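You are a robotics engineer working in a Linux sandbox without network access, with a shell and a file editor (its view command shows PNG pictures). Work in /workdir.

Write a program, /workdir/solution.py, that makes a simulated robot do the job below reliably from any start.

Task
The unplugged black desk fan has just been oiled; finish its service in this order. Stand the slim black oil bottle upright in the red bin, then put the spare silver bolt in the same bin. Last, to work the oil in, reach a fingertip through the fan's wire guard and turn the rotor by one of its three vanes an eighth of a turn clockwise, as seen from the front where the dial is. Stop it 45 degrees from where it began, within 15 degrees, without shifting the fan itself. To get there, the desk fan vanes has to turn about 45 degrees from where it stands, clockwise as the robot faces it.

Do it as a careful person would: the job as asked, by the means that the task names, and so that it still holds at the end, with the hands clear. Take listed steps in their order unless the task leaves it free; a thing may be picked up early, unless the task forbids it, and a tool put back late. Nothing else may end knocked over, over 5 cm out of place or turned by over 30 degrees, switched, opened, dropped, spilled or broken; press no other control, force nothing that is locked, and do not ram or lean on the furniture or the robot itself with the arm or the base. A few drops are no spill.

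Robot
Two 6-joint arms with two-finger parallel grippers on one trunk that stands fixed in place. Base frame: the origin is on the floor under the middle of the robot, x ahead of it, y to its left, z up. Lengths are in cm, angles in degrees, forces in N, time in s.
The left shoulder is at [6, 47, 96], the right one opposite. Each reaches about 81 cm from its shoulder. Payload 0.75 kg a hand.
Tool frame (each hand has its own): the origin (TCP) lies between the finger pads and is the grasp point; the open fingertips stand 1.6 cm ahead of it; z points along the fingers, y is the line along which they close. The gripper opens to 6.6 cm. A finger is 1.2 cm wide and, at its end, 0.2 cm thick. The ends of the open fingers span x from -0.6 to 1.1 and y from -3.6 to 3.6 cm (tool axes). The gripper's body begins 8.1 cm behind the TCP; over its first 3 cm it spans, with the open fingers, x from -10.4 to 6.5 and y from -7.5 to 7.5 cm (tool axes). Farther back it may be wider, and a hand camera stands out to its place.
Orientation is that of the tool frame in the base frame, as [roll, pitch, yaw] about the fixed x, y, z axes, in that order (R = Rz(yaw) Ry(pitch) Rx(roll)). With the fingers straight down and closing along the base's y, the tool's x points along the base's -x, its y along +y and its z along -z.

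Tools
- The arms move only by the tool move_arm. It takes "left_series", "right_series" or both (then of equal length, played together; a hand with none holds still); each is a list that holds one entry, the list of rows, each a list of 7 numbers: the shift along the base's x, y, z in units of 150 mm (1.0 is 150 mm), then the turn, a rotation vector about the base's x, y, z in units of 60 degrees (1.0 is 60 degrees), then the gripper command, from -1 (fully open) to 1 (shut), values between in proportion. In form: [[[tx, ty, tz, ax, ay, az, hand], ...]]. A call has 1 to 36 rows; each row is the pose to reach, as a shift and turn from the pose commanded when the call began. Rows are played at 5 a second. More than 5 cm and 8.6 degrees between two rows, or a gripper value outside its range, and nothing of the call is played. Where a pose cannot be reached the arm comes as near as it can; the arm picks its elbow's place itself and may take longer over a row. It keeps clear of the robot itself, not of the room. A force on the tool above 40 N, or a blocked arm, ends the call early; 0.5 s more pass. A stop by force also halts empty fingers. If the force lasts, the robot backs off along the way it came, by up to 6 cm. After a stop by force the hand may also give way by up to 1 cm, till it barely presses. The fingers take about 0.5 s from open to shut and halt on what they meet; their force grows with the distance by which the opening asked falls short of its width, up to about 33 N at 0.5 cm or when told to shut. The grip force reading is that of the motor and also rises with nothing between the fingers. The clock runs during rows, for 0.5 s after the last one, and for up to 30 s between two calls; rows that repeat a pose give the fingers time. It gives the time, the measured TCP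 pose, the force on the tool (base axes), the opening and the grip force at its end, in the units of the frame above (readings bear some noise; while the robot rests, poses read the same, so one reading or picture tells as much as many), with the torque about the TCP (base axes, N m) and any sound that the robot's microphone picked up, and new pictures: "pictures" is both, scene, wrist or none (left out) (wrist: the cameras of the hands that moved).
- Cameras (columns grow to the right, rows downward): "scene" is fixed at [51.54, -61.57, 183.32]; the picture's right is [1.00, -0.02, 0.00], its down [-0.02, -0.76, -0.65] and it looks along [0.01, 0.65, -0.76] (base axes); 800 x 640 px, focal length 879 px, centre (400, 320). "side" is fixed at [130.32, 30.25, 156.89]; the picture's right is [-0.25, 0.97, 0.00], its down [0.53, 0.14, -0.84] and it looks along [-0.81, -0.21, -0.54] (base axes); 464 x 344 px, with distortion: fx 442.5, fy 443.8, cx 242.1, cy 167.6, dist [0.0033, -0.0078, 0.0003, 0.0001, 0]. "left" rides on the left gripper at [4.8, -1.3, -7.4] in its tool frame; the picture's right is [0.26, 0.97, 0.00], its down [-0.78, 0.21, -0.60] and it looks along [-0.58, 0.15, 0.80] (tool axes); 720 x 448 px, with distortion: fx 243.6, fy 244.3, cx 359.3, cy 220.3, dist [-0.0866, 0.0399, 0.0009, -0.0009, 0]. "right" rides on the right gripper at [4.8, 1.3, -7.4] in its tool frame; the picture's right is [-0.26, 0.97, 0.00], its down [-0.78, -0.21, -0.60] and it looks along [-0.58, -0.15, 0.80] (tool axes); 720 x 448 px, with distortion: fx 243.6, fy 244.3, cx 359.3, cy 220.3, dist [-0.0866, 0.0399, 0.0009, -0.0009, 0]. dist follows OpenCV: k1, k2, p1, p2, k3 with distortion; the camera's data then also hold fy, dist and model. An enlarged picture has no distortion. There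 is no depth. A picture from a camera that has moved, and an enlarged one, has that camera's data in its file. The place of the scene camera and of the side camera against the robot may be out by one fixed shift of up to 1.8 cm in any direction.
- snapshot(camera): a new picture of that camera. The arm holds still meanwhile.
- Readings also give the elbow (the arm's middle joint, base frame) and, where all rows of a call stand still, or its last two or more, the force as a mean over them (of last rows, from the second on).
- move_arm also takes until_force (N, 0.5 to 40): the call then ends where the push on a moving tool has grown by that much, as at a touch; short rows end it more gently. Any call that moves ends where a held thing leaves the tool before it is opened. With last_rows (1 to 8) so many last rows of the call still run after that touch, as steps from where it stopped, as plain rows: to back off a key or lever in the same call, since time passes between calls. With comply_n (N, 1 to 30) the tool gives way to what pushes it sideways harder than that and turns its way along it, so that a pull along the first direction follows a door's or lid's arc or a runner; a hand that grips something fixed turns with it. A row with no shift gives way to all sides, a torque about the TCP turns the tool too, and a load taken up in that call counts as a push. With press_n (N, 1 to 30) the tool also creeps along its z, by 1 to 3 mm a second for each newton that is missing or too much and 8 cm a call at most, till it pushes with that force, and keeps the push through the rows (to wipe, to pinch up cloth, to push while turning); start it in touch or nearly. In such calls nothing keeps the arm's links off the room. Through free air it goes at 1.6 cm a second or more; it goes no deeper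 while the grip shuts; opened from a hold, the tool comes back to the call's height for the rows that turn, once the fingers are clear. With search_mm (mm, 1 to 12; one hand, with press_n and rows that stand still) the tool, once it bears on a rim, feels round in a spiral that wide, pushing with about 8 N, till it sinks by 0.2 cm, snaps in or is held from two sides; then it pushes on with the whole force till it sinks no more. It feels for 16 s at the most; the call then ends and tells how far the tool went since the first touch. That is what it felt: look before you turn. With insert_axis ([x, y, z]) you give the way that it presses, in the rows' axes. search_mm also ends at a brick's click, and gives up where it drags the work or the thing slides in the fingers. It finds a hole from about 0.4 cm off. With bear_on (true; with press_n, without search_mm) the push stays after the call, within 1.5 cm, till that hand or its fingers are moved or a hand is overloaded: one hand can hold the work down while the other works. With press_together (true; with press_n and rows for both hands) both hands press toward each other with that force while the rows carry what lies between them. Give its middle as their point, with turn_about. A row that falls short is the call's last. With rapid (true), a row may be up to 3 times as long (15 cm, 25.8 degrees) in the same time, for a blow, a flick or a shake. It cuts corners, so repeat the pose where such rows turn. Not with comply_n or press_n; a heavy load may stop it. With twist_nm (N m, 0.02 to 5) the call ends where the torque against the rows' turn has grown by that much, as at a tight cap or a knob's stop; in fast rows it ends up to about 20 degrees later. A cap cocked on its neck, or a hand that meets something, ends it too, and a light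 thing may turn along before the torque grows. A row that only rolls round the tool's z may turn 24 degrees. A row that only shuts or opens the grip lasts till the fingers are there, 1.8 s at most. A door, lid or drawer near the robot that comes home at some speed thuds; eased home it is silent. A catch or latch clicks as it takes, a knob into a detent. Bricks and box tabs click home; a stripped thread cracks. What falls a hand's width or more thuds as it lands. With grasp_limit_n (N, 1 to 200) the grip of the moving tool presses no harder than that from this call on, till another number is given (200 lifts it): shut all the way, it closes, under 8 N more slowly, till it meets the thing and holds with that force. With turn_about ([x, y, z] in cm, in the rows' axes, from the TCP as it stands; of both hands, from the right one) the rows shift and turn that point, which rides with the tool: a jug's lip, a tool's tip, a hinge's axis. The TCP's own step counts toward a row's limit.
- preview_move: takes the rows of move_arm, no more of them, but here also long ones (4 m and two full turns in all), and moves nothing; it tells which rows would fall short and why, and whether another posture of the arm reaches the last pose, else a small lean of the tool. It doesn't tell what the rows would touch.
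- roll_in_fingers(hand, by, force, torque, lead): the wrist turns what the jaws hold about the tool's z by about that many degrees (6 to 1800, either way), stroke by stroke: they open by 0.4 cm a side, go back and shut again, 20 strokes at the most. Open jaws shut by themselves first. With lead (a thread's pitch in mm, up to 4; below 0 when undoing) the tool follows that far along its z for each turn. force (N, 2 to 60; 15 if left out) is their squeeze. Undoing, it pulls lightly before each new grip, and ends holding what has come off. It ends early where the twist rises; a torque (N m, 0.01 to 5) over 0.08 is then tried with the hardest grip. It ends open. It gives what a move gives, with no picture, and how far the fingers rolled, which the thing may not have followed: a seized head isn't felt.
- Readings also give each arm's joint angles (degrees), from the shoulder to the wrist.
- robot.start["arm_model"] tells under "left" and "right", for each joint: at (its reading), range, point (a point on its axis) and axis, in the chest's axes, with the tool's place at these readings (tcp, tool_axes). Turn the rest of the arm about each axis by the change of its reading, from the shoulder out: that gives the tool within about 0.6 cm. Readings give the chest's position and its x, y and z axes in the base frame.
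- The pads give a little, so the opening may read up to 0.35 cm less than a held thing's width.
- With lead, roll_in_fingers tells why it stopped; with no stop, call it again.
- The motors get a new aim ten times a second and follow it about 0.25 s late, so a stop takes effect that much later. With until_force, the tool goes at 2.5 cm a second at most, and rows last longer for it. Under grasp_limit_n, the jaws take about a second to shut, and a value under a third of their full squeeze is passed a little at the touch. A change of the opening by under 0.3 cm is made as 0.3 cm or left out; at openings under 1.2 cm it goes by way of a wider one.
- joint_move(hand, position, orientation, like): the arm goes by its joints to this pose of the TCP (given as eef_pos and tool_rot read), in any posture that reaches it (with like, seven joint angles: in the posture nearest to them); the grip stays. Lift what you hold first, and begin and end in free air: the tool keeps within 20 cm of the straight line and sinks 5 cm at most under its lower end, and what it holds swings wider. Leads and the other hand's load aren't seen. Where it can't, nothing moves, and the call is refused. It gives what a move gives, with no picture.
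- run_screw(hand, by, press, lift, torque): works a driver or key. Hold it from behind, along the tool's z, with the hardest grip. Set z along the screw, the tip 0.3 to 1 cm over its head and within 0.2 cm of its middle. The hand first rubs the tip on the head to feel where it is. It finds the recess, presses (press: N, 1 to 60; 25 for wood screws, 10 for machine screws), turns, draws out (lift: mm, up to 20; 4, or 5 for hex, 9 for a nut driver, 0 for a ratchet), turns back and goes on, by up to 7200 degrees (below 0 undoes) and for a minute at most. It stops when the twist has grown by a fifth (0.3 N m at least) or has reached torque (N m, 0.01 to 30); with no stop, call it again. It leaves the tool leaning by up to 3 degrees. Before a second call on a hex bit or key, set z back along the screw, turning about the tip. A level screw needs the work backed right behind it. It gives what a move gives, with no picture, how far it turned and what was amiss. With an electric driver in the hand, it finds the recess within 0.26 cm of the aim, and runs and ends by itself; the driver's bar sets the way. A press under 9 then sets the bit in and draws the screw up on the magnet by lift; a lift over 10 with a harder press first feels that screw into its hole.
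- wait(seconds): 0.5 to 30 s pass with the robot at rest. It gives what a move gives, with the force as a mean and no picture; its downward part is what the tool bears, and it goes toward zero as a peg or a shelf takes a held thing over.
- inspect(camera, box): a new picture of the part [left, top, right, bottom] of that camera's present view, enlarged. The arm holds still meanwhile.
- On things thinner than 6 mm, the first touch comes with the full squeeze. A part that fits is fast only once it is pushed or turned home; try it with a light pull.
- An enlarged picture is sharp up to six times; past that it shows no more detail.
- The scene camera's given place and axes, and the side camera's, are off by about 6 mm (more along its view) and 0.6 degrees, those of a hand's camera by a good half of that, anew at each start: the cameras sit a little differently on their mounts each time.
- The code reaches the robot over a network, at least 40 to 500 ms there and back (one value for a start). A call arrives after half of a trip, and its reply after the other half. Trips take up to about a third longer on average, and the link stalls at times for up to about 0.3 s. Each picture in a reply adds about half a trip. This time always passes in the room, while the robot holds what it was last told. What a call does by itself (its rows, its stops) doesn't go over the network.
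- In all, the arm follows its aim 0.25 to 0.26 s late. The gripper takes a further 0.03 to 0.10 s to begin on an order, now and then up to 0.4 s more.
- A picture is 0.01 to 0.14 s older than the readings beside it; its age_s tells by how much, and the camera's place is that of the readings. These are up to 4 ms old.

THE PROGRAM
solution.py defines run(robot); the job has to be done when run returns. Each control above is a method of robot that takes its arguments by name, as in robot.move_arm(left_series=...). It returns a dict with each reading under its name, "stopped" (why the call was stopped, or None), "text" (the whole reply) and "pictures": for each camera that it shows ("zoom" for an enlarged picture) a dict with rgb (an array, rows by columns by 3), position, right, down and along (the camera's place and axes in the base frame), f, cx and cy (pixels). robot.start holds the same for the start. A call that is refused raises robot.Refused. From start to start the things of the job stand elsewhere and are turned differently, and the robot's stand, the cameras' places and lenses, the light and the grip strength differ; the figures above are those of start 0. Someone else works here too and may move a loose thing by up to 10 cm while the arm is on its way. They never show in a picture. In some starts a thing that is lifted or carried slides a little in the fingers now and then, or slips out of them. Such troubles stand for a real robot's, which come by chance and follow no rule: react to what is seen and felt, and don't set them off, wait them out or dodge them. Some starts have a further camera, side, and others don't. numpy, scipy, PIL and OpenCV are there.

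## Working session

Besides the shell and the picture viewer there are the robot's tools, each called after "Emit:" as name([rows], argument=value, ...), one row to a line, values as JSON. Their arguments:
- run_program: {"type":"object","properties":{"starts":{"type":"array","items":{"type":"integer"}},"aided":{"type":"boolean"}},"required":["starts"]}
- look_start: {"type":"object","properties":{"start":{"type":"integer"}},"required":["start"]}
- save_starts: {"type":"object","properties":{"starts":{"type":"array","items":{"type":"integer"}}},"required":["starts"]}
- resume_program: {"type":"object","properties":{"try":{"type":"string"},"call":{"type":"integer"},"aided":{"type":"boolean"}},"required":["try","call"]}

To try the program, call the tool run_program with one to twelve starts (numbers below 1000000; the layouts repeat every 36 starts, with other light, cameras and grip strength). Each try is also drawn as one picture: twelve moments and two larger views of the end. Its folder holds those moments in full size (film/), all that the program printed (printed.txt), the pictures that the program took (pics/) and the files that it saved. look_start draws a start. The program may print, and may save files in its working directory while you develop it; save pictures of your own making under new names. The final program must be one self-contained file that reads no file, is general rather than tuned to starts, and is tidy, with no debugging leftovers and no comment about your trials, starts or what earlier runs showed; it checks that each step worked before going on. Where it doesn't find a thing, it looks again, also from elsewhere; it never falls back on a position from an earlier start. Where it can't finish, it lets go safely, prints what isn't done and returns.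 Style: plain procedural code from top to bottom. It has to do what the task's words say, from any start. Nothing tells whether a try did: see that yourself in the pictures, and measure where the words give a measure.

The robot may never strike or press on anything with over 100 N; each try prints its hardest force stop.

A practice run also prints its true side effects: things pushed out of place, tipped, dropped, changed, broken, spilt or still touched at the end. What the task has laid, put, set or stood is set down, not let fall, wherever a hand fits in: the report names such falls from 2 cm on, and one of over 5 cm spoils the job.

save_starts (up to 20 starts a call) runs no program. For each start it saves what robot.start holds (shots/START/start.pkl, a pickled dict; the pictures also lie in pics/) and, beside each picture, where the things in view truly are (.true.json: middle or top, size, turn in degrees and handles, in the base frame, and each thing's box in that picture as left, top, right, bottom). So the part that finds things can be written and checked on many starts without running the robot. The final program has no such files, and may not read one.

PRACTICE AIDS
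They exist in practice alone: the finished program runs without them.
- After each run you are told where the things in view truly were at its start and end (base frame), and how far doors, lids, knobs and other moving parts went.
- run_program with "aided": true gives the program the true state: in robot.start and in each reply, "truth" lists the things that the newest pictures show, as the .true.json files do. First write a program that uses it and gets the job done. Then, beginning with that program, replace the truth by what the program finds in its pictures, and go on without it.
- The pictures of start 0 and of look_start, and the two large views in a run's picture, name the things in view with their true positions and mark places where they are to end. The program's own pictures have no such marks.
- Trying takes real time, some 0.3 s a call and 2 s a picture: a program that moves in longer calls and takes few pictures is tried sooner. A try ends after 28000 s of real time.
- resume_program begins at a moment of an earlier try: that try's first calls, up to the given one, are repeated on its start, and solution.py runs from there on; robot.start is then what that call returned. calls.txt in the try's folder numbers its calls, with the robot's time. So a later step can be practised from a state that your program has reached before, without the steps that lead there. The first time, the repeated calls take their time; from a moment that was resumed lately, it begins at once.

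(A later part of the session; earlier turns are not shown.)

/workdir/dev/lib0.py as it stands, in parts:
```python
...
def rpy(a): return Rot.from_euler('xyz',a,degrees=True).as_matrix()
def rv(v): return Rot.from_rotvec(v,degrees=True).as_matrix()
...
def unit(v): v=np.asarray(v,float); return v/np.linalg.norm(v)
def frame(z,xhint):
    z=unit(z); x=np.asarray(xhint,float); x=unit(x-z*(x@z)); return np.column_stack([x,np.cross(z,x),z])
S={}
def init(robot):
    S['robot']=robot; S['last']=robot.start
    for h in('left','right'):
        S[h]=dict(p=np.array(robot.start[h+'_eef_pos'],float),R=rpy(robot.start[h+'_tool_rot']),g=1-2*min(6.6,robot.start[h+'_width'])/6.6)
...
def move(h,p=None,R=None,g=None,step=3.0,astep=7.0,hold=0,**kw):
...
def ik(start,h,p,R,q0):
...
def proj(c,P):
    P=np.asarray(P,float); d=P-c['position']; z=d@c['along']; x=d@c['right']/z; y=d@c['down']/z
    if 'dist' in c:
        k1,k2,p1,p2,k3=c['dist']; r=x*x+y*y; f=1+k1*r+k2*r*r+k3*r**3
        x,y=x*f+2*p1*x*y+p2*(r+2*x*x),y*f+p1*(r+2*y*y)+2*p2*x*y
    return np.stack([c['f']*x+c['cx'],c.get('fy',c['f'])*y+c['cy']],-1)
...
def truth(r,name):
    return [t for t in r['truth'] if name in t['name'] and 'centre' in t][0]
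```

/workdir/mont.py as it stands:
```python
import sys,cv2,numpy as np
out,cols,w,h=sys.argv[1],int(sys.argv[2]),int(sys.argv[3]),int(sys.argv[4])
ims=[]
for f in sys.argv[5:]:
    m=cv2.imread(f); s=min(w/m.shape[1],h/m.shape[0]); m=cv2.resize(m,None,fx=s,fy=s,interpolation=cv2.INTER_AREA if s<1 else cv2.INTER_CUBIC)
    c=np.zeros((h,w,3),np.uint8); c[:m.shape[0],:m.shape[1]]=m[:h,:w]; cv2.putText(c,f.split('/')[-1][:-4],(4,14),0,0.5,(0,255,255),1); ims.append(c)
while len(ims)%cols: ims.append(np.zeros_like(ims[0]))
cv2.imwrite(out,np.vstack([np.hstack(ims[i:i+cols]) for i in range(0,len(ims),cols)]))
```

View /tmp/a.png

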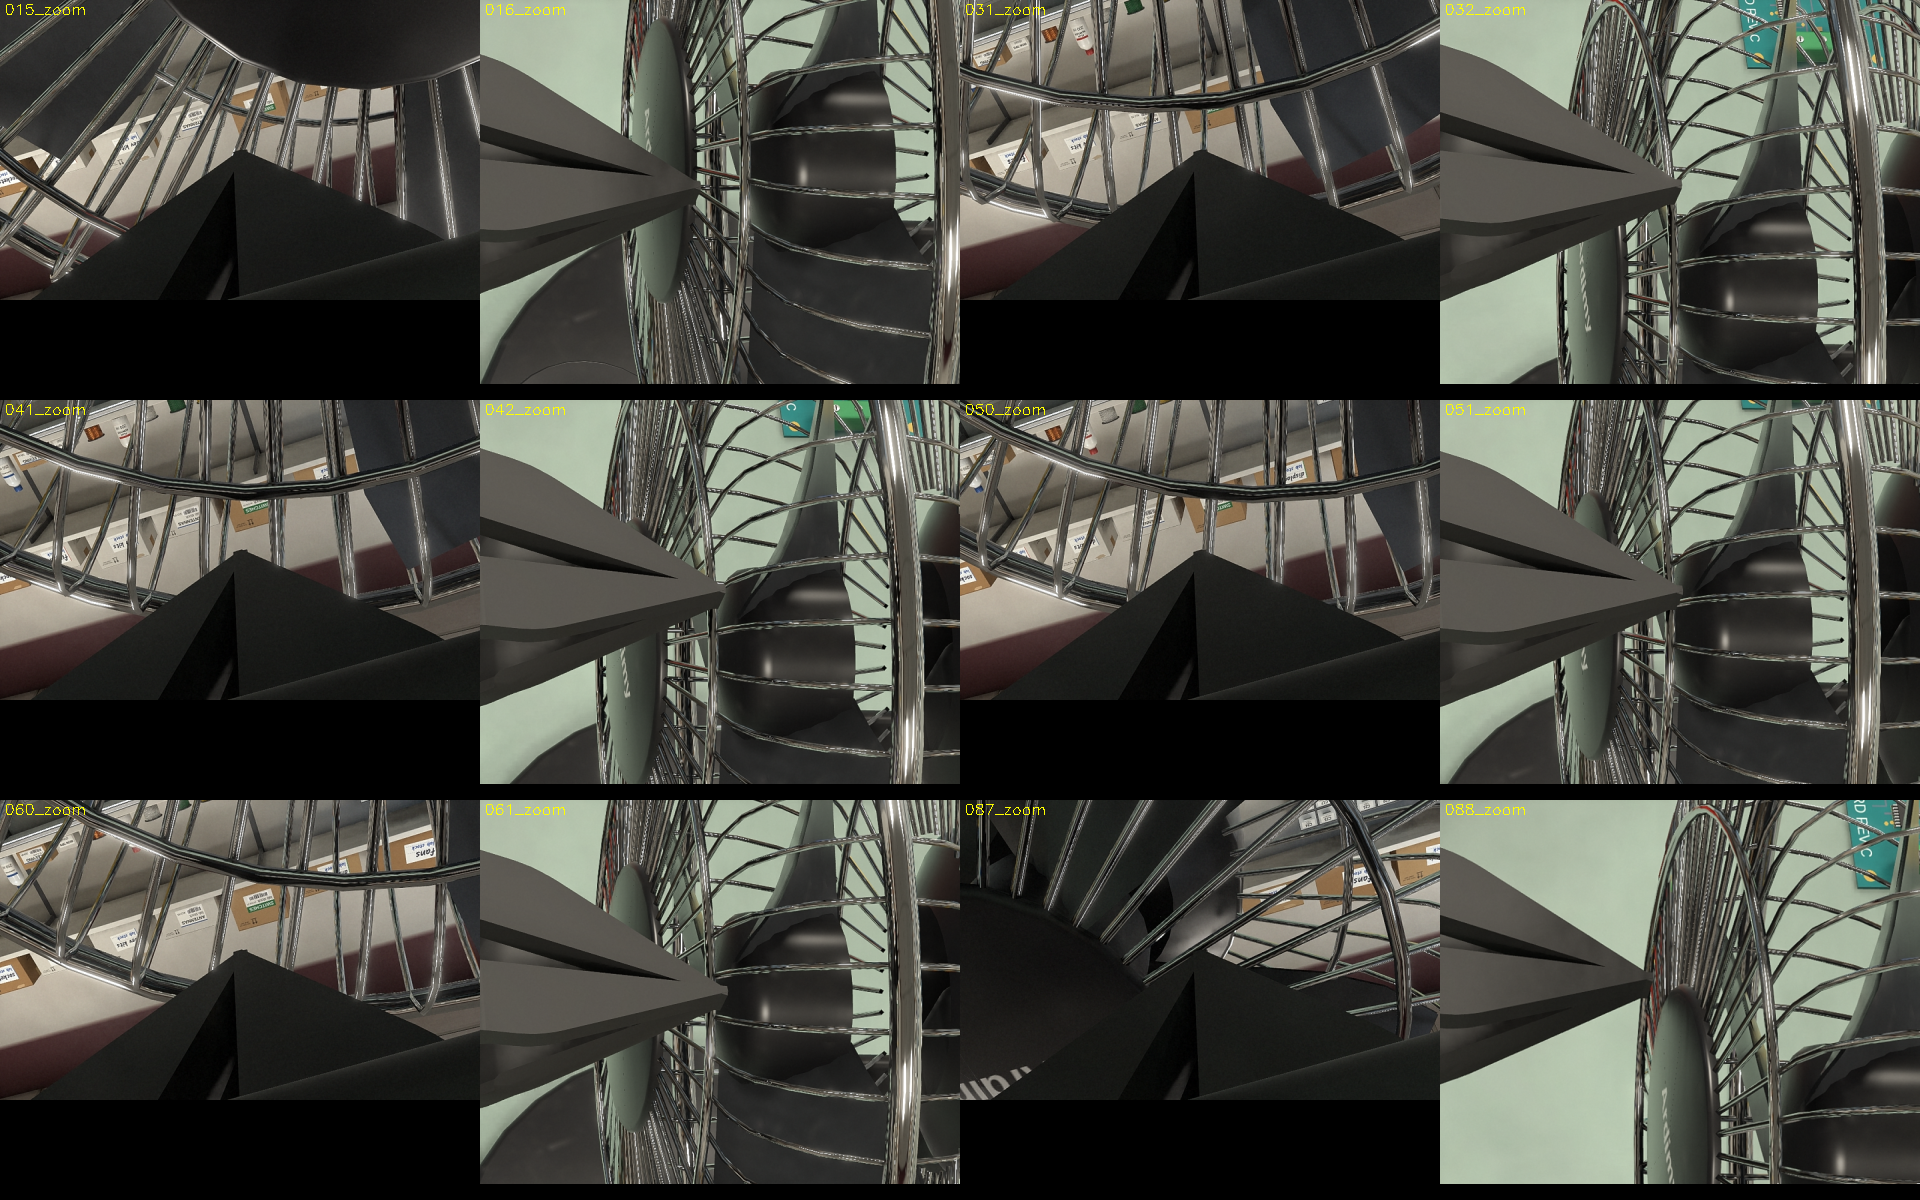

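```bash
cd /workdir; cat > dev/e5.py <<'E'
def run(robot):
    global show
    init(robot)
    hub=np.array(truth(robot.start,'vanes')['centre'])
    def at(a,r,x): a=np.radians(a); return np.array([x,hub[1]-r*np.cos(a),hub[2]+r*np.sin(a)])
    R=frame([1,0,0],[0,0,-1])
    show=lambda r,h:(print('!!',r['text'][-400:]) if 'reach' in r['text'] else None)
    r=move('right',[45,-25,118],R,g=1,pictures='wrist')
    for rr,x0,angs in [(12,64.2,range(90,-271,-20)),(9,63.4,range(90,-271,-30)),(5.5,63.2,range(90,-271,-45))]:
      for a in angs:
        r=move('right',at(a,rr,60),R,g=1,pictures='scene',step=2)
        t0=truth(r,'vanes')
        for x in np.arange(x0,70,0.8):
            r=move('right',at(a,rr,x),step=0.7,pictures='scene'); t=truth(r,'vanes')
            d=np.array(t['pivot'])-t0['pivot']
            if np.abs(d).max()>0.15: break
        p=np.array(r['right_eef_pos'])
        print(a,rr,'cmd x',round(x,1),p,'moved',np.round(d,1),t['axis'],t['now'],t0['pivot'],'tip at contact %.2f'%(p[0]+1.6-d[0]*(p[2]-85)/26.5-(t0['pivot'][0]-72)))
        move('right',at(a,rr,60),step=1)
E
cat dev/lib0.py dev/e5.py > solution.py
```

```text
(no output)
```

Emit:
run_program(starts=[12], aided=true)

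```text
start 12: the program ran to its end; ended at 293 s after 214 calls; force stops 0; side effects: none; picture: runs/006_start12/film.png
truly, at the start (base frame, cm): sealed contact oil bottle middle [55.4, 0.5, 91.5], turned 179.0 degrees; rework bin top [63.1, 19.5, 85.3], turned 169.0 degrees; bolt middle [52.5, -29.7, 85.9], turned 3.0 degrees; rework bin middle [63.1, 19.5, 88.0], turned 169.0 degrees; desk fan vanes middle [69.3, -20.0, 111.5], turned to -0.0 degrees (shut 0.0, open 180.0)
truly, at the end (base frame, cm): sealed contact oil bottle middle [55.4, 0.5, 91.5], turned 179.0 degrees; rework bin top [63.1, 19.5, 85.3], turned 169.0 degrees; bolt middle [52.5, -29.7, 85.9], turned 3.0 degrees; rework bin middle [63.1, 19.5, 88.0], turned 169.0 degrees; desk fan vanes middle [69.7, -18.7, 111.5], turned to -0.4 degrees (shut 0.0, open 180.0); desk fan middle [73.8, -19.3, 104.9], turned -98.0 degrees; desk fan speed dial middle [66.8, -18.4, 89.7], turned to 0.0 degrees (shut 0.0, open 120.0); desk fan cord middle [80.5, -30.3, 85.9]; programming jig flash key middle [88.8, -25.5, 89.6], slid to -0.0 (shut 0.0, open 0.3); desk fan plug middle [83.3, -34.2, 87.1], turned -81.0 degrees; programming jig power switch middle [88.6, -9.0, 89.8], turned to -7.0 degrees (shut -7.0, open 7.0); programming jig test key middle [88.8, -30.0, 89.6], slid to -0.0 (shut 0.0, open 0.3); level sensor middle [78.6, -46.0, 87.5], turned -90.0 degrees; programming jig clamp middle [100.3, -20.0, 95.8], turned to -0.0 degrees (shut 0.0, open 80.0); flashed board middle [81.0, 8.0, 85.6], turned -90.0 degrees
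truly, parts that move: desk fan vanes turns from 0 (shut) to 180 (open) degrees: -0 at the start, -0.4 to 0.3 on the way, -0.4 at the end; desk fan speed dial turns from 0 (shut) to 120 (open) degrees: 0 at the start, 0 to 0 on the way, 0 at the end; programming jig flash key slides from 0 (shut) to 3 (open) mm: -0 at the start, -0 to -0 on the way, -0 at the end; programming jig power switch turns from -7 (shut) to 7 (open) degrees: -7 at the start, -7 to -7 on the way, -7 at the end; programming jig test key slides from 0 (shut) to 3 (open) mm: -0 at the start, -0 to -0 on the way, -0 at the end; programming jig clamp turns from 0 (shut) to 80 (open) degrees: -0 at the start, -0 to -0 on the way, -0 at the end
 9 cmd x 64.2 [ 63.91 -29.07 111.04] moved [ 0.7 -0.1  0.1] [1.0, -0.09, -0.02] -0.0 [72.4, -19.4, 111.5] tip at contact 64.42
-30 9 cmd x 64.2 [ 63.85 -27.82 106.51] moved [ 0.4 -0.1  0.1] [1.0, -0.09, -0.02] -0.0 [72.5, -19.4, 111.5] tip at contact 64.63
-60 9 cmd x 65.0 [ 64.59 -24.64 103.49] moved [ 1.1 -0.2  0.2] [0.99, -0.09, -0.04] -0.1 [72.5, -19.4, 111.5] tip at contact 64.92
-90 9 cmd x 65.0 [ 64.57 -20.01 102.  ] moved [ 0.4 -0.1  0.1] [1.0, -0.09, -0.02] -0.1 [72.5, -19.4, 111.5] tip at contact 65.41
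-120 9 cmd x 65.8 [ 65.32 -15.28 103.25] moved [ 0.7 -0.1  0.2] [0.99, -0.1, -0.03] -0.2 [72.5, -19.4, 111.5] tip at contact 65.94
-150 9 cmd x 65.8 [ 65.37 -11.95 106.24] moved [0.2 0.  0.1] [0.99, -0.12, -0.01] -0.3 [72.4, -19.3, 111.5] tip at contact 66.41
-180 9 cmd x 65.8 [ 65.48 -10.67 110.71] moved [0.2 0.  0. ] [0.99, -0.12, -0.01] -0.4 [72.4, -19.2, 111.5] tip at contact 66.49
-210 9 cmd x 65.8 [ 65.54 -11.97 115.36] moved [ 0.4 -0.1  0.1] [0.99, -0.13, -0.02] -0.4 [72.4, -19.2, 111.5] tip at contact 66.28
-240 9 cmd x 65.0 [ 64.84 -15.35 118.54] moved [ 0.3 -0.1  0.1] [0.99, -0.13, -0.01] -0.4 [72.3, -19.1, 111.5] tip at contact 65.76
-270 9 cmd x 64.2 [ 64.05 -19.9  119.75] moved [ 0.2 -0.1  0. ] [0.99, -0.14, -0.01] -0.4 [72.3, -19.1, 111.5] tip at contact 65.09
90 5.5 cmd x 64.0 [ 63.77 -19.9  116.43] moved [ 0.3 -0.1  0.1] [0.99, -0.14, -0.01] -0.4 [72.3, -19.1, 111.5] tip at contact 64.71
45 5.5 cmd x 64.0 [ 63.76 -23.89 114.94] moved [ 0.8 -0.1  0.2] [0.99, -0.14, -0.03] -0.4 [72.3, -19.1, 111.5] tip at contact 64.16
0 5.5 cmd x 64.0 [ 63.67 -25.55 111.15] moved [ 0.8 -0.2  0.2] [0.99, -0.13, -0.03] -0.4 [72.3, -19.1, 111.5] tip at contact 64.18
-45 5.5 cmd x 64.0 [ 63.62 -23.85 107.18] moved [ 0.6 -0.1  0.1] [0.99, -0.13, -0.02] -0.4 [72.3, -19.1, 111.5] tip at contact 64.42
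-90 5.5 cmd x 64.8 [ 64.39 -20.03 105.69] moved [ 1.  -0.2  0.2] [0.99, -0.13, -0.04] -0.4 [72.3, -19.1, 111.5] tip at contact 64.91
-135 5.5 cmd x 64.8 [ 64.45 -15.97 106.94] moved [ 0.4 -0.1  0.1] [0.99, -0.13, -0.01] -0.4 [72.3, -19.1, 111.5] tip at contact 65.42
-180 5.5 cmd x 64.8 [ 64.43 -14.32 110.73] moved [ 0.2 -0.1  0. ] [0.99, -0.13, -0.01] -0.4 [72.3, -19.1, 111.5] tip at contact 65.54
-225 5.5 cmd x 64.8 [ 64.54 -15.94 114.88] moved [ 0.6 -0.1  0.1] [0.99, -0.14, -0.02] -0.4 [72.3, -19.1, 111.5] tip at contact 65.16
-270 5.5 cmd x 64.0 [ 63.74 -19.9  116.32] moved [ 0.3 -0.1  0.1] [0.99, -0.14, -0.01] -0.4 [72.3, -19.1, 111.5] tip at contact 64.69
```

```bash
cd /workdir; head -24 runs/006_start12/printed.txt
```

```text
90 12 cmd x 65.0 [ 64.89 -19.87 123.  ] moved [0.7 0.  0.1] [1.0, 0.0, -0.02] -0.0 [72.0, -20.0, 111.5] tip at contact 65.49
70 12 cmd x 65.0 [ 64.83 -23.93 122.32] moved [0.7 0.  0.1] [1.0, 0.0, -0.02] -0.0 [72.0, -20.0, 111.5] tip at contact 65.44
50 12 cmd x 64.2 [ 64.07 -27.57 120.01] moved [0.2 0.  0. ] [1.0, 0.0, -0.01] -0.0 [72.0, -20.0, 111.5] tip at contact 65.41
30 12 cmd x 64.2 [ 63.99 -30.33 116.82] moved [0.2 0.  0. ] [1.0, 0.0, -0.01] -0.0 [72.0, -20.0, 111.5] tip at contact 65.35
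10 12 cmd x 65.0 [ 64.71 -31.78 113.2 ] moved [0.8 0.  0.2] [1.0, 0.01, -0.03] 0.0 [72.0, -20.0, 111.5] tip at contact 65.46
-10 12 cmd x 65.0 [ 64.64 -31.8  108.97] moved [ 0.7 -0.1  0.1] [1.0, 0.01, -0.02] -0.0 [72.0, -20.0, 111.5] tip at contact 65.61
-30 12 cmd x 65.0 [ 64.58 -30.39 105.06] moved [0.5 0.  0.1] [1.0, 0.02, -0.02] -0.0 [72.1, -20.1, 111.5] tip at contact 65.70
-50 12 cmd x 65.0 [ 64.55 -27.75 101.82] moved [0.5 0.  0.1] [1.0, 0.02, -0.02] -0.1 [72.1, -20.1, 111.5] tip at contact 65.73
-70 12 cmd x 66.6 [ 66.12 -23.99  99.7 ] moved [0.9 0.  0.2] [1.0, 0.02, -0.03] -0.1 [72.1, -20.1, 111.5] tip at contact 67.12
-90 12 cmd x 66.6 [ 66.11 -19.99  99.18] moved [1.  0.  0.2] [1.0, 0.02, -0.03] -0.1 [72.1, -20.1, 111.5] tip at contact 67.07
-110 12 cmd x 69.0 [ 68.24 -15.09  98.67] moved [0.3 0.1 0. ] [1.0, 0.0, -0.01] -0.1 [72.1, -20.1, 111.5] tip at contact 69.59
-130 12 cmd x 69.8 [ 68.92 -11.12 100.88] moved [0.2 0.1 0. ] [1.0, -0.02, 0.0] 0.0 [72.2, -20.0, 111.5] tip at contact 70.20
-150 12 cmd x 69.8 [ 68.92  -8.27 104.39] moved [0.1 0.1 0. ] [1.0, -0.04, 0.0] 0.2 [72.4, -19.9, 111.5] tip at contact 70.05
-170 12 cmd x 69.8 [ 69.14  -6.97 108.32] moved [0.1 0.  0. ] [1.0, -0.05, 0.0] 0.3 [72.5, -19.8, 111.5] tip at contact 70.15
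-190 12 cmd x 68.2 [ 67.89  -7.7  113.05] moved [0.8 0.1 0.2] [1.0, -0.07, -0.03] -0.0 [72.6, -19.8, 111.5] tip at contact 68.04
-210 12 cmd x 66.6 [ 66.36  -9.16 116.82] moved [0.4 0.  0.1] [1.0, -0.1, -0.01] 0.0 [72.4, -19.5, 111.5] tip at contact 67.08
-230 12 cmd x 65.8 [ 65.63 -12.01 119.93] moved [0.3 0.  0.1] [1.0, -0.1, -0.01] 0.0 [72.4, -19.4, 111.5] tip at contact 66.43
-250 12 cmd x 65.8 [ 65.66 -15.69 122.15] moved [ 0.6 -0.1  0.1] [0.99, -0.1, -0.02] 0.0 [72.4, -19.4, 111.5] tip at contact 66.02
-270 12 cmd x 65.0 [ 64.89 -19.84 122.83] moved [0.4 0.  0.1] [0.99, -0.1, -0.02] 0.0 [72.4, -19.4, 111.5] tip at contact 65.52
90 9 cmd x 65.0 [ 64.81 -19.89 120.03] moved [0.7 0.  0.1] [0.99, -0.1, -0.03] 0.0 [72.4, -19.4, 111.5] tip at contact 65.08
60 9 cmd x 64.2 [ 64.03 -24.42 118.74] moved [0.4 0.  0.1] [0.99, -0.1, -0.02] 0.0 [72.4, -19.4, 111.5] tip at contact 64.72
30 9 cmd x 64.2 [ 63.93 -27.71 115.52] moved [0.6 0.  0.1] [0.99, -0.1, -0.02] 0.0 [72.4, -19.4, 111.5] tip at contact 64.44
0 9 cmd x 64.2 [ 63.91 -29.07 111.04] moved [ 0.7 -0.1  0.1] [1.0, -0.09, -0.02] -0.0 [72.4, -19.4, 111.5] tip at contact 64.42
-30 9 cmd x 64.2 [ 63.85 -27.82 106.51] moved [ 0.4 -0.1  0.1] [1.0, -0.09, -0.02] -0.0 [72.5, -19.4, 111.5] tip at contact 64.63
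```

```bash
cd /workdir
cat > dev/e6.py <<'E'
def run(robot):
    global show
    init(robot)
    log=[]
    hub=np.array(truth(robot.start,'vanes')['centre'])
    sc=robot.start['pictures']['scene']
    show=lambda r,h:(print('!!',[l for l in r['text'].split('\n') if 'reach' in l]) if 'reach' in r['text'] else None)
    X=np.array([1.,0,0])
    def basis(a): a=np.radians(a); return np.array([0,-np.cos(a),np.sin(a)]),np.array([0,np.sin(a),np.cos(a)])
    move('right',[50,-35,115],frame([1,0,-0.3],[0,0,-1]),g=1)
    first=True
    for a,tilt in [(0,55),(4.5,55),(9,55),(13.5,55),(27,50),(31.5,50),(40.5,45),(45,45),(-31.5,50),(-36,50)]:
        er,et=basis(a); z=np.cos(np.radians(tilt))*X-np.sin(np.radians(tilt))*er
        R=frame(z,-np.cross(et,z) if False else np.cross(et,z))
        if R[0,0]>0: R=frame(z,-R[:,0])
        for x,rr in [(66.3,11.6),(67.6,12.5),(68.8,12.9)]:
            tip=np.array([x,hub[1],hub[2]])+rr*er
            def pose(d): return tip+z*d-R@[0.25,0,1.6]
            r=move('right',pose(-4),R,g=1,pictures='scene',step=2)
            t0=truth(r,'vanes')
            for d in np.arange(0,3.1,0.6):
                r=move('right',pose(d),step=0.7,pictures='scene'); t=truth(r,'vanes')
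                m=np.array(t['pivot'])-t0['pivot']
                if np.abs(m).max()>0.15 or abs(t['now']-t0['now'])>1 or np.abs(np.array(t['axis'])-t0['axis']).max()>0.015: break
            p=np.array(r['right_eef_pos'])+rpy(r['right_tool_rot'])@[0.25,0,1.6]-t['pivot']
            ax=unit(t['axis'])
            print(a,x,rr,'d',round(d,1),'tip x %.2f r %.2f ang %.1f'%(72+p@ax,np.linalg.norm(p-ax*(p@ax)),np.degrees(np.arctan2(p[2],-p[1]))),'moved',np.round(m,1),t['axis'],t['now'],t0['pivot'],np.round(r['right_joint angles']))
            log.append(robot.inspect(camera='right',box=[280,110,420,230]))
            move('right',pose(-4),step=1)
    pickle.dump(log,open('log.pkl','wb'))
E
cat dev/lib0.py dev/e6.py > solution.py
cat > /tmp/t.py <<'E'
exec(open('dev/lib0.py').read())
s=pickle.load(open('shots/12/start.pkl','rb'))
hub=np.array([69.3,-20,111.5]);X=np.array([1.,0,0])
def basis(a): a=np.radians(a); return np.array([0,-np.cos(a),np.sin(a)]),np.array([0,np.sin(a),np.cos(a)])
q,e=ik(s,'right',np.array([50,-35,115]),frame([1,0,-0.3],[0,0,-1]),s['right_joint angles']); print(np.round(q))
for a,tilt in [(0,55),(4.5,55),(9,55),(13.5,55),(27,50),(31.5,50),(40.5,45),(45,45),(-31.5,50),(-36,50)]:
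    er,et=basis(a); z=np.cos(np.radians(tilt))*X-np.sin(np.radians(tilt))*er
    R=frame(z,np.cross(et,z))
    if R[0,0]>0: R=frame(z,-R[:,0])
    tip=np.array([68.8,hub[1],hub[2]])+12.9*er
    q,e=ik(s,'right',tip,R,q); print(a,np.round(q),round(e,2),np.round(R[:,0],2))
E
python3 /tmp/t.py
```

```text
[ 26. -15.   0. 116. -74.  26.  81.]
0 [ -3.  35.   0.  66.  97.  58. -13.] 0.01 [-0.82  0.57  0.  ]
4.5 [-2. 34.  0. 63. 90. 57. -9.] 0.0 [-0.82  0.57 -0.05]
9 [-2. 33.  0. 60. 83. 57. -4.] 0.0 [-0.82  0.57 -0.09]
13.5 [-2. 33.  0. 56. 76. 57.  1.] 0.0 [-0.82  0.56 -0.13]
27 [ 2. 31.  0. 48. 55. 54. 13.] 0.0 [-0.77  0.57 -0.29]
31.5 [ 3. 33.  0. 42. 47. 57. 18.] 0.0 [-0.77  0.55 -0.34]
40.5 [ 8. 33.  0. 36. 32. 57. 25.] 0.02 [-0.71  0.54 -0.46]
45 [ 9. 38.  0. 23. 25. 64. 29.] 0.0 [-0.71  0.5  -0.5 ]
-31.5 [  3.  44.   0.  80. 139.  70. -32.] 0.01 [-0.77  0.55  0.34]
-36 [  5.  46.   0.  79. 144.  73. -32.] 0.0 [-0.77  0.52  0.38]
```

```bash
cd /workdir; sed -i "s|move('right',\[50,-35,115\],frame(\[1,0,-0.3\],\[0,0,-1\]),g=1)|move('right',[50,-42,113],frame([0.5,0.6,-0.6],[-0.82,0.57,0]),g=1)|" dev/e6.py; cat dev/lib0.py dev/e6.py > solution.py; grep -n "50,-42" solution.py
```

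```text
77:    move('right',[50,-42,113],frame([0.5,0.6,-0.6],[-0.82,0.57,0]),g=1)
```

Emit:
run_program(starts=[12], aided=true)

```text
start 12: the program ran to its end; ended at 171 s after 157 calls; force stops 0; side effects: none; picture: runs/007_start12/film.png
truly, at the start (base frame, cm): sealed contact oil bottle middle [55.4, 0.5, 91.5], turned 179.0 degrees; rework bin top [63.1, 19.5, 85.3], turned 169.0 degrees; bolt middle [52.5, -29.7, 85.9], turned 3.0 degrees; rework bin middle [63.1, 19.5, 88.0], turned 169.0 degrees; desk fan vanes middle [69.3, -20.0, 111.5], turned to -0.0 degrees (shut 0.0, open 180.0)
truly, at the end (base frame, cm): sealed contact oil bottle middle [55.4, 0.5, 91.5], turned 179.0 degrees; rework bin top [63.1, 19.5, 85.3], turned 169.0 degrees; bolt middle [52.5, -29.7, 85.9], turned 3.0 degrees; rework bin middle [63.1, 19.5, 88.0], turned 169.0 degrees; desk fan vanes middle [70.7, -22.0, 111.5], turned to 0.8 degrees (shut 0.0, open 180.0); desk fan speed dial middle [67.8, -22.0, 89.7], turned to 0.0 degrees (shut 0.0, open 120.0); desk fan middle [74.9, -21.9, 104.9], turned -89.0 degrees; desk fan cord middle [82.3, -31.5, 86.1]; desk fan plug middle [85.1, -35.4, 87.1], turned -85.0 degrees; level sensor middle [78.6, -46.0, 87.5], turned -90.0 degrees; programming jig test key middle [88.8, -30.0, 89.6], slid to -0.0 (shut 0.0, open 0.3); programming jig flash key middle [88.8, -25.5, 89.6], slid to -0.0 (shut 0.0, open 0.3); programming jig power switch middle [88.6, -9.0, 89.8], turned to -7.0 degrees (shut -7.0, open 7.0); programming jig clamp middle [100.3, -20.0, 95.8], turned to -0.0 degrees (shut 0.0, open 80.0); programming jig middle [101.0, -20.0, 89.4], turned -90.0 degrees
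truly, parts that move: desk fan vanes turns from 0 (shut) to 180 (open) degrees: -0 at the start, -0 to 0.9 on the way, 0.8 at the end; desk fan speed dial turns from 0 (shut) to 120 (open) degrees: 0 at the start, 0 to 0 on the way, 0 at the end; insulation tester power switch turns from -7 (shut) to 7 (open) degrees: -7 at the start, -7 to -7 on the way, -7 at the end; programming jig test key slides from 0 (shut) to 3 (open) mm: -0 at the start, -0 to -0 on the way, -0 at the end; programming jig flash key slides from 0 (shut) to 3 (open) mm: -0 at the start, -0 to -0 on the way, -0 at the end; programming jig power switch turns from -7 (shut) to 7 (open) degrees: -7 at the start, -7 to -7 on the way, -7 at the end; programming jig clamp turns from 0 (shut) to 80 (open) degrees: -0 at the start, -0 to -0 on the way, -0 at the end; insulation tester voltage dial turns from -70 (shut) to 70 (open) degrees: -70 at the start, -70 to -70 on the way, -70 at the end
.  9.]
27 67.6 12.5 d 0.6 tip x 65.00 r 10.32 ang 24.5 moved [0.5 0.  0.1] [0.99, 0.12, -0.02] 0.6 [73.0, -20.7, 111.5] [ 2. 26.  0. 57. 56. 52. 10.]
27 68.8 12.9 d 0.0 tip x 65.34 r 12.06 ang 23.1 moved [0.8 0.1 0.2] [0.99, 0.13, -0.03] 0.6 [73.0, -20.7, 111.5] [ 0. 28.  0. 53. 55. 54. 12.]
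31.5 66.3 11.6 d 1.8 tip x 64.60 r 8.37 ang 29.1 moved [0.4 0.  0.1] [0.99, 0.13, -0.02] 0.5 [73.1, -20.7, 111.5] [ 5. 25.  0. 57. 49. 51. 14.]
31.5 67.6 12.5 d 0.6 tip x 64.86 r 10.26 ang 29.6 moved [0.5 0.  0.1] [0.99, 0.13, -0.02] 0.5 [73.1, -20.7, 111.5] [ 3. 27.  0. 52. 48. 55. 15.]
31.5 68.8 12.9 d 0.0 tip x 65.32 r 12.22 ang 30.7 moved [0.6 0.  0.1] [0.99, 0.13, -0.03] 0.5 [73.1, -20.7, 111.5] [ 2. 29.  0. 47. 48. 57. 17.]
40.5 66.3 11.6 d 1.8 tip x 64.75 r 8.46 ang 38.9 moved [0.5 0.  0.1] [0.99, 0.13, -0.02] 0.5 [73.1, -20.7, 111.5] [ 9. 24.  0. 52. 32. 49. 23.]
40.5 67.6 12.5 d 0.6 tip x 64.91 r 10.34 ang 39.6 moved [0.6 0.  0.1] [0.99, 0.13, -0.03] 0.5 [73.1, -20.7, 111.5] [ 8. 26.  0. 47. 33. 53. 23.]
40.5 68.8 12.9 d 0.0 tip x 65.71 r 12.25 ang 40.1 moved [0.5 0.  0.1] [0.99, 0.13, -0.02] 0.5 [73.1, -20.7, 111.5] [ 6. 28.  0. 41. 32. 56. 24.]
45 66.3 11.6 d 1.2 tip x 64.75 r 9.04 ang 44.4 moved [0.2 0.  0.1] [0.99, 0.13, -0.01] 0.5 [73.1, -20.7, 111.5] [11. 25.  0. 48. 26. 53. 26.]
45 67.6 12.5 d 0.0 tip x 64.96 r 10.93 ang 44.4 moved [0.3 0.  0.1] [0.99, 0.13, -0.01] 0.5 [73.1, -20.7, 111.5] [ 9. 27.  0. 42. 26. 57. 26.]
45 68.8 12.9 d 1.2 tip x 67.13 r 11.81 ang 44.6 moved [0.3 0.  0.1] [0.99, 0.12, -0.01] 0.4 [73.1, -20.7, 111.5] [ 8. 35.  0. 27. 25. 62. 29.]
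-31.5 66.3 11.6 d 1.2 tip x 65.48 r 9.94 ang -40.1 moved [0.2 0.  0. ] [1.0, -0.01, -0.01] 0.8 [73.2, -21.8, 111.5] [  4.  39.   0.  90. 141.  72. -36.]
-31.5 67.6 12.5 d 0.0 tip x 65.86 r 12.05 ang -38.2 moved [0.4 0.  0.1] [1.0, -0.01, -0.01] 0.9 [73.2, -21.8, 111.5] [  2.  40.   0.  89. 140.  73. -35.]
-31.5 68.8 12.9 d 0.6 tip x 67.48 r 12.20 ang -39.0 moved [0.3 0.  0.1] [1.0, 0.0, -0.01] 0.9 [73.3, -21.9, 111.5] [  2.  43.   0.  84. 139.  71. -32.]
-36 66.3 11.6 d 1.8 tip x 65.40 r 9.99 ang -46.7 moved [0.6 0.  0.1] [1.0, 0.01, -0.02] 0.9 [73.3, -21.9, 111.5] [  6.  42.   0.  88. 146.  74. -36.]
-36 67.6 12.5 d 0.0 tip x 65.70 r 11.88 ang -43.7 moved [0.3 0.  0.1] [1.0, 0.01, -0.01] 0.9 [73.3, -21.9, 111.5] [  4.  43.   0.  88. 144.  76. -35.]
-36 68.8 12.9 d 0.0 tip x 66.60 r 12.61 ang -43.3 moved [0.8 0.  0.2] [1.0, 0.01, -0.03] 0.9 [73.3, -21.9, 111.5] [  3.  45.   0.  85. 144.  75. -34.]
```

```bash
cd /workdir; head -14 runs/007_start12/printed.txt | cut -c1-130; cd runs/007_start12/pics; Z=($(ls *zoom.png)); python3 /workdir/mont.py /tmp/a.png 3 560 350 ${Z[@]:0:9}
```

```text
0 66.3 11.6 d 0.0 tip x 65.67 r 12.25 ang -3.6 moved [ 0.4 -0.1  0.1] [1.0, 0.02, -0.01] 0.0 [72.0, -20.0, 111.5] [ -4.  28.   0. 
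0 67.6 12.5 d 1.2 tip x 67.19 r 12.41 ang -3.1 moved [0.3 0.  0.1] [1.0, 0.05, -0.01] 0.2 [72.2, -20.1, 111.5] [ -4.  31.   0.  73
0 68.8 12.9 d 0.0 tip x 66.90 r 13.39 ang -2.6 moved [ 0.4 -0.2  0. ] [1.0, 0.09, 0.0] 0.4 [72.4, -20.3, 111.5] [ -5.  33.   0.  7
4.5 66.3 11.6 d 1.8 tip x 64.96 r 9.63 ang 1.1 moved [0.5 0.  0.1] [1.0, 0.1, -0.02] 0.5 [72.8, -20.5, 111.5] [ -2.  28.   0.  74.
4.5 67.6 12.5 d 0.0 tip x 65.29 r 11.81 ang 0.9 moved [0.2 0.  0.1] [1.0, 0.1, -0.01] 0.5 [72.8, -20.5, 111.5] [ -4.  29.   0.  72
4.5 68.8 12.9 d 0.0 tip x 65.82 r 12.82 ang 2.0 moved [0.7 0.  0.1] [0.99, 0.11, -0.02] 0.6 [72.8, -20.5, 111.5] [ -5.  32.   0.  
9 66.3 11.6 d 1.8 tip x 64.91 r 9.18 ang 5.1 moved [0.3 0.  0.1] [0.99, 0.11, -0.01] 0.5 [72.9, -20.6, 111.5] [-1. 27.  0. 71. 86.
9 67.6 12.5 d 0.6 tip x 65.18 r 11.33 ang 6.0 moved [0.4 0.  0.1] [0.99, 0.11, -0.01] 0.5 [72.9, -20.6, 111.5] [-3. 29.  0. 68. 85
9 68.8 12.9 d 0.0 tip x 65.78 r 12.58 ang 6.7 moved [0.6 0.  0.1] [0.99, 0.11, -0.02] 0.6 [72.9, -20.6, 111.5] [-5. 31.  0. 64. 84
13.5 66.3 11.6 d 2.4 tip x 64.84 r 8.90 ang 10.8 moved [0.6 0.1 0.1] [0.99, 0.12, -0.02] 0.6 [73.0, -20.7, 111.5] [-0. 28.  0. 66.
13.5 67.6 12.5 d 0.6 tip x 65.14 r 11.07 ang 10.4 moved [0.2 0.1 0.1] [0.99, 0.12, -0.01] 0.6 [73.0, -20.7, 111.5] [-3. 28.  0. 64
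13.5 68.8 12.9 d 0.0 tip x 65.59 r 12.33 ang 11.5 moved [0.5 0.1 0.1] [0.99, 0.12, -0.02] 0.6 [73.0, -20.7, 111.5] [-4. 30.  0. 60
27 66.3 11.6 d 1.8 tip x 64.76 r 8.48 ang 23.5 moved [0.4 0.  0.1] [0.99, 0.12, -0.01] 0.6 [73.0, -20.7, 111.5] [ 4. 24.  0. 61. 5
27 67.6 12.5 d 0.6 tip x 65.00 r 10.32 ang 24.5 moved [0.5 0.  0.1] [0.99, 0.12, -0.02] 0.6 [73.0, -20.7, 111.5] [ 2. 26.  0. 57. 
```

View /tmp/a.png

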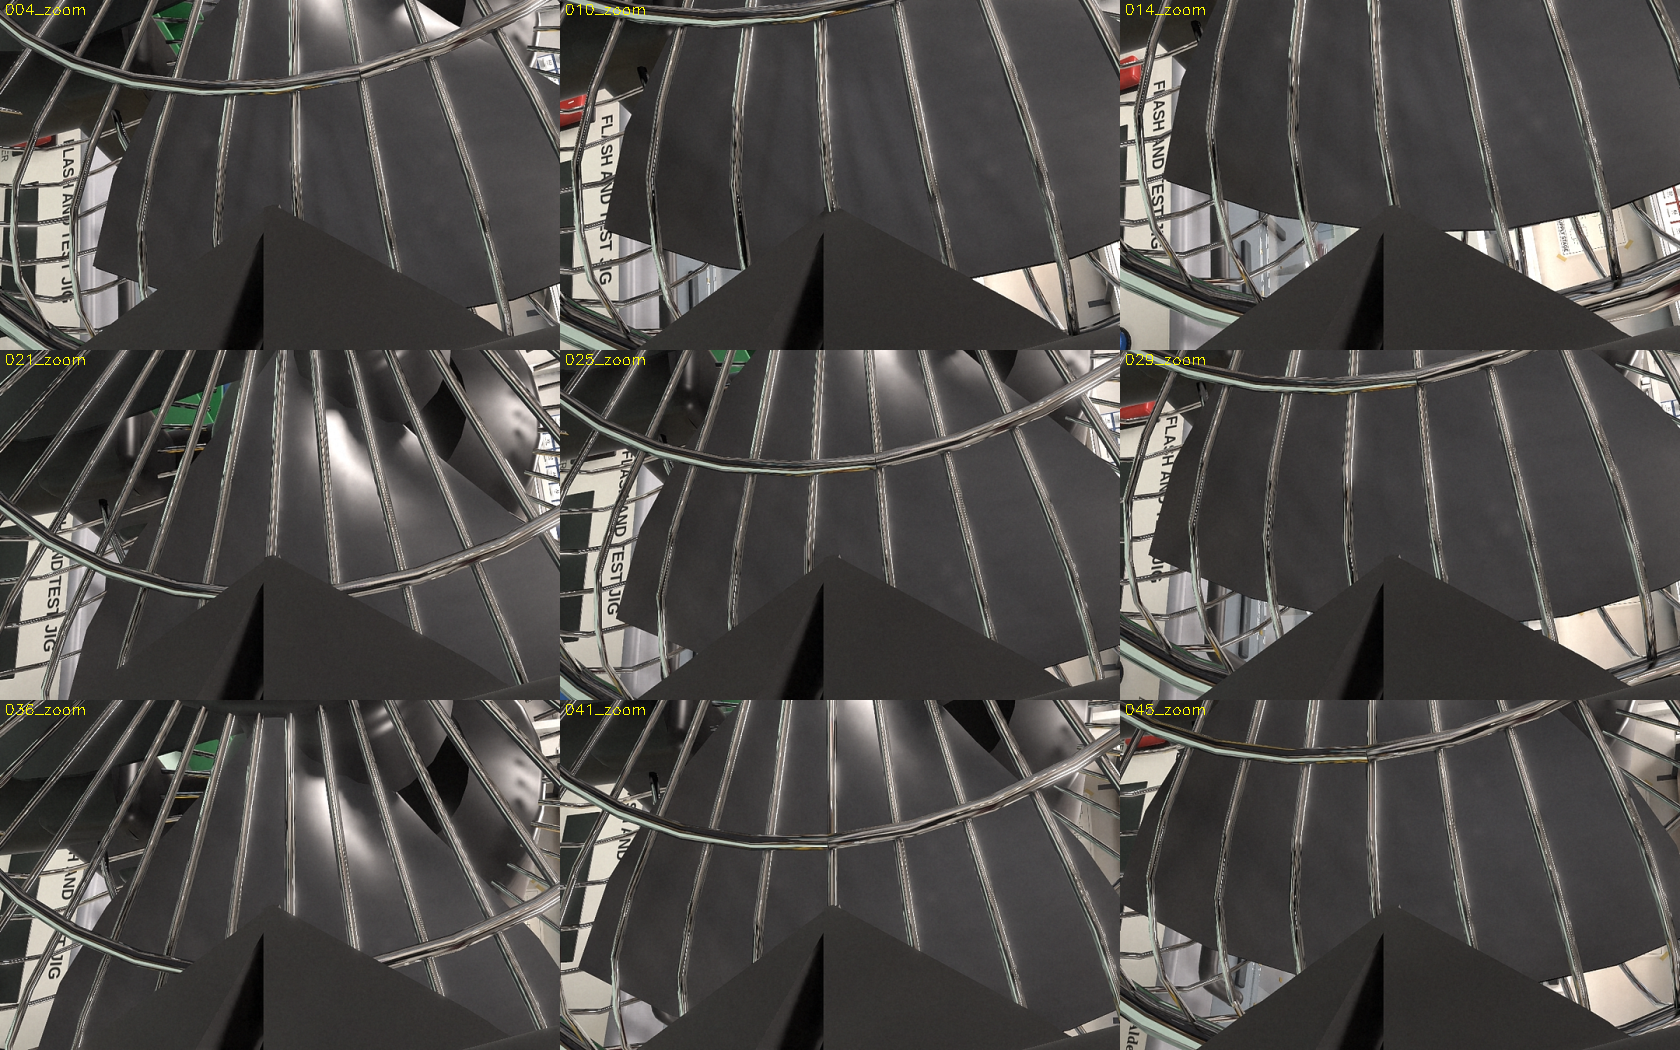

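```bash
cd /workdir; cat > /tmp/t.py <<'E'
exec(open('dev/lib0.py').read())
import json
from scipy.optimize import least_squares
D=[]
for i in range(20):
    s=pickle.load(open(f'shots/{i}/start.pkl','rb'))
    for cam in ('scene','side'):
        T=json.load(open(f'shots/{i}/pics/000_{cam}.true.json'))['things']
        d={t['name']:t for t in T if 'box' in t}
        if 'desk fan vanes' in d: D.append((i,cam,s['pictures'][cam],d))
a=np.linspace(0,2*np.pi,72)
def shape(kind,p):
    if kind=='box': return np.array([[x*p[0],y*p[1],z*p[2]] for x in(-1,1) for y in(-1,1) for z in(-1,1)])
    if kind=='cyl': return np.vstack([np.stack([sx*p[0]+0*a,p[1]*np.cos(a),p[2]*np.sin(a)],1) for sx in(-1,1)])
def bb(c,P): u=proj(c,P); return np.r_[u.min(0),u.max(0)]
for kind in('box','cyl'):
    def res(p):
        out=[]
        for i,cam,c,d in D:
            t=d['desk fan vanes']; e=bb(c,np.array(t['centre'])+shape(kind,p))-t['box']
            out+=[e[2]-e[0],e[3]-e[1]]
        return np.array(out)
    r=least_squares(res,[2.7,11,11],loss='soft_l1'); print(kind,r.x,np.sqrt(np.mean(r.fun**2)),np.median(np.abs(r.fun)))
for name,kind in(('sealed contact oil bottle','box'),('rework bin','box')):
    E=[]
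    for i,cam,c,d in D:
        if name in d:
            t=d[name]; P=shape('box',np.array(t['size'])/2)@rv([0,0,t['yaw']]).T+t['centre']; e=bb(c,P)-t['box']; E.append([e[2]-e[0],e[3]-e[1]])
    print(name,np.mean(E,0),np.std(E,0))
E
python3 /tmp/t.py
```

```text
box [1.57485233 9.18324846 6.57303664] 6.054162084221902 1.7587044183017184
cyl [-1.5311753  11.15750142 10.59658335] 4.691385424425603 2.446412179705689
sealed contact oil bottle [4.59194318 7.59866735] [3.19128533 3.52713791]
rework bin [0.51878356 0.8813975 ] [1.70030535 1.83718747]
```

```bash
cd /workdir; cat > dev/e7.py <<'E'
def run(robot):
    global show
    init(robot)
    show=lambda r,h:(print('!!',[l for l in r['text'].split('\n') if 'reach' in l]) if 'reach' in r['text'] else None)
    def fanframe(r):
        t=truth(r,'vanes'); ax=unit(t['axis']); y=unit(np.cross([0,0,1],ax))
        return np.array(t['pivot']),np.column_stack([ax,y,np.cross(ax,y)]),t['now']
    def basis(a): a=np.radians(a); return np.array([0,-np.cos(a),np.sin(a)]),np.array([0,np.sin(a),np.cos(a)])
    X=np.array([1.,0,0]); TIP=np.array([0.25,0,1.6]); data=[]
    rest=fanframe(robot.start)
    def probe(tip,Rl,fresh,tag):
        nonlocal rest
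        def pose(d):
            R=rest[1]@Rl; return rest[0]+rest[1]@tip+R[:,2]*d-R@TIP+[0,0,0.5],R
        r=move('right',*pose(-2.2),g=1,step=2,pictures='scene' if fresh else 'none')
        if fresh: rest=fanframe(r)
        for d in np.arange(0.5,4.1,0.7):
            r=move('right',*pose(d),step=1.0,pictures='scene'); f=fanframe(r)
            m=f[0]-rest[0]
            if np.abs(m).max()>0.15 or abs(f[2]-rest[2])>1 or np.abs(f[1][:,0]-rest[1][:,0]).max()>0.015: break
        p=f[1].T@(np.array(r['right_eef_pos'])+rpy(r['right_tool_rot'])@TIP-f[0])
        data.append((tag,*tip,d,*p,np.linalg.norm(m),f[2]))
        print(tag,np.round(tip,1),round(d,1),np.round(p,2),np.round(m,1),f[2])
        move('right',*pose(-2.2),step=1.5)
    move('right',[50,-42,113],frame([0.5,0.6,-0.6],[-0.82,0.57,0]),g=1)
    for a in range(40,-41,-10):
        er,et=basis(a); tilt=58 if a<20 else 48
        z=np.cos(np.radians(tilt))*X-np.sin(np.radians(tilt))*er
        R=frame(z,np.cross(et,z))
        if R[0,0]>0: R=frame(z,-R[:,0])
        for k,(x,rr) in enumerate([(-5.6,12.6),(-4.6,13.1),(-3.6,13.4),(-2.6,13.6)]):
            probe(x*X+rr*er,R,True,'side')
    move('right',S['right']['p']+[-10,-5,10])
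    move('right',[40,-45,115],frame([0.3,0,-1],[-1,0,0]))
    R=frame([1,0,0],[0,0,-1])
    move('right',[45,-20,118],R)
    n=0
    for j,z in enumerate(np.arange(11.2,-11.3,-1.6)):
        for y in (np.arange(-11.2,11.3,1.6)+0.8*(j%2))[::1 if j%2 else -1]:
            rr=np.hypot(y,z)
            if rr>11.7 or rr<2.5: continue
            x=np.interp(rr,[0,6,9,10.7,12],[-7.8,-7.75,-7.45,-7.1,-6.55])
            probe(np.array([x,y,z]),R,n%4==0,'front'); n+=1
    pickle.dump(data,open('data.pkl','wb'))
E
cat dev/lib0.py dev/e7.py > solution.py
```

```text
(no output)
```

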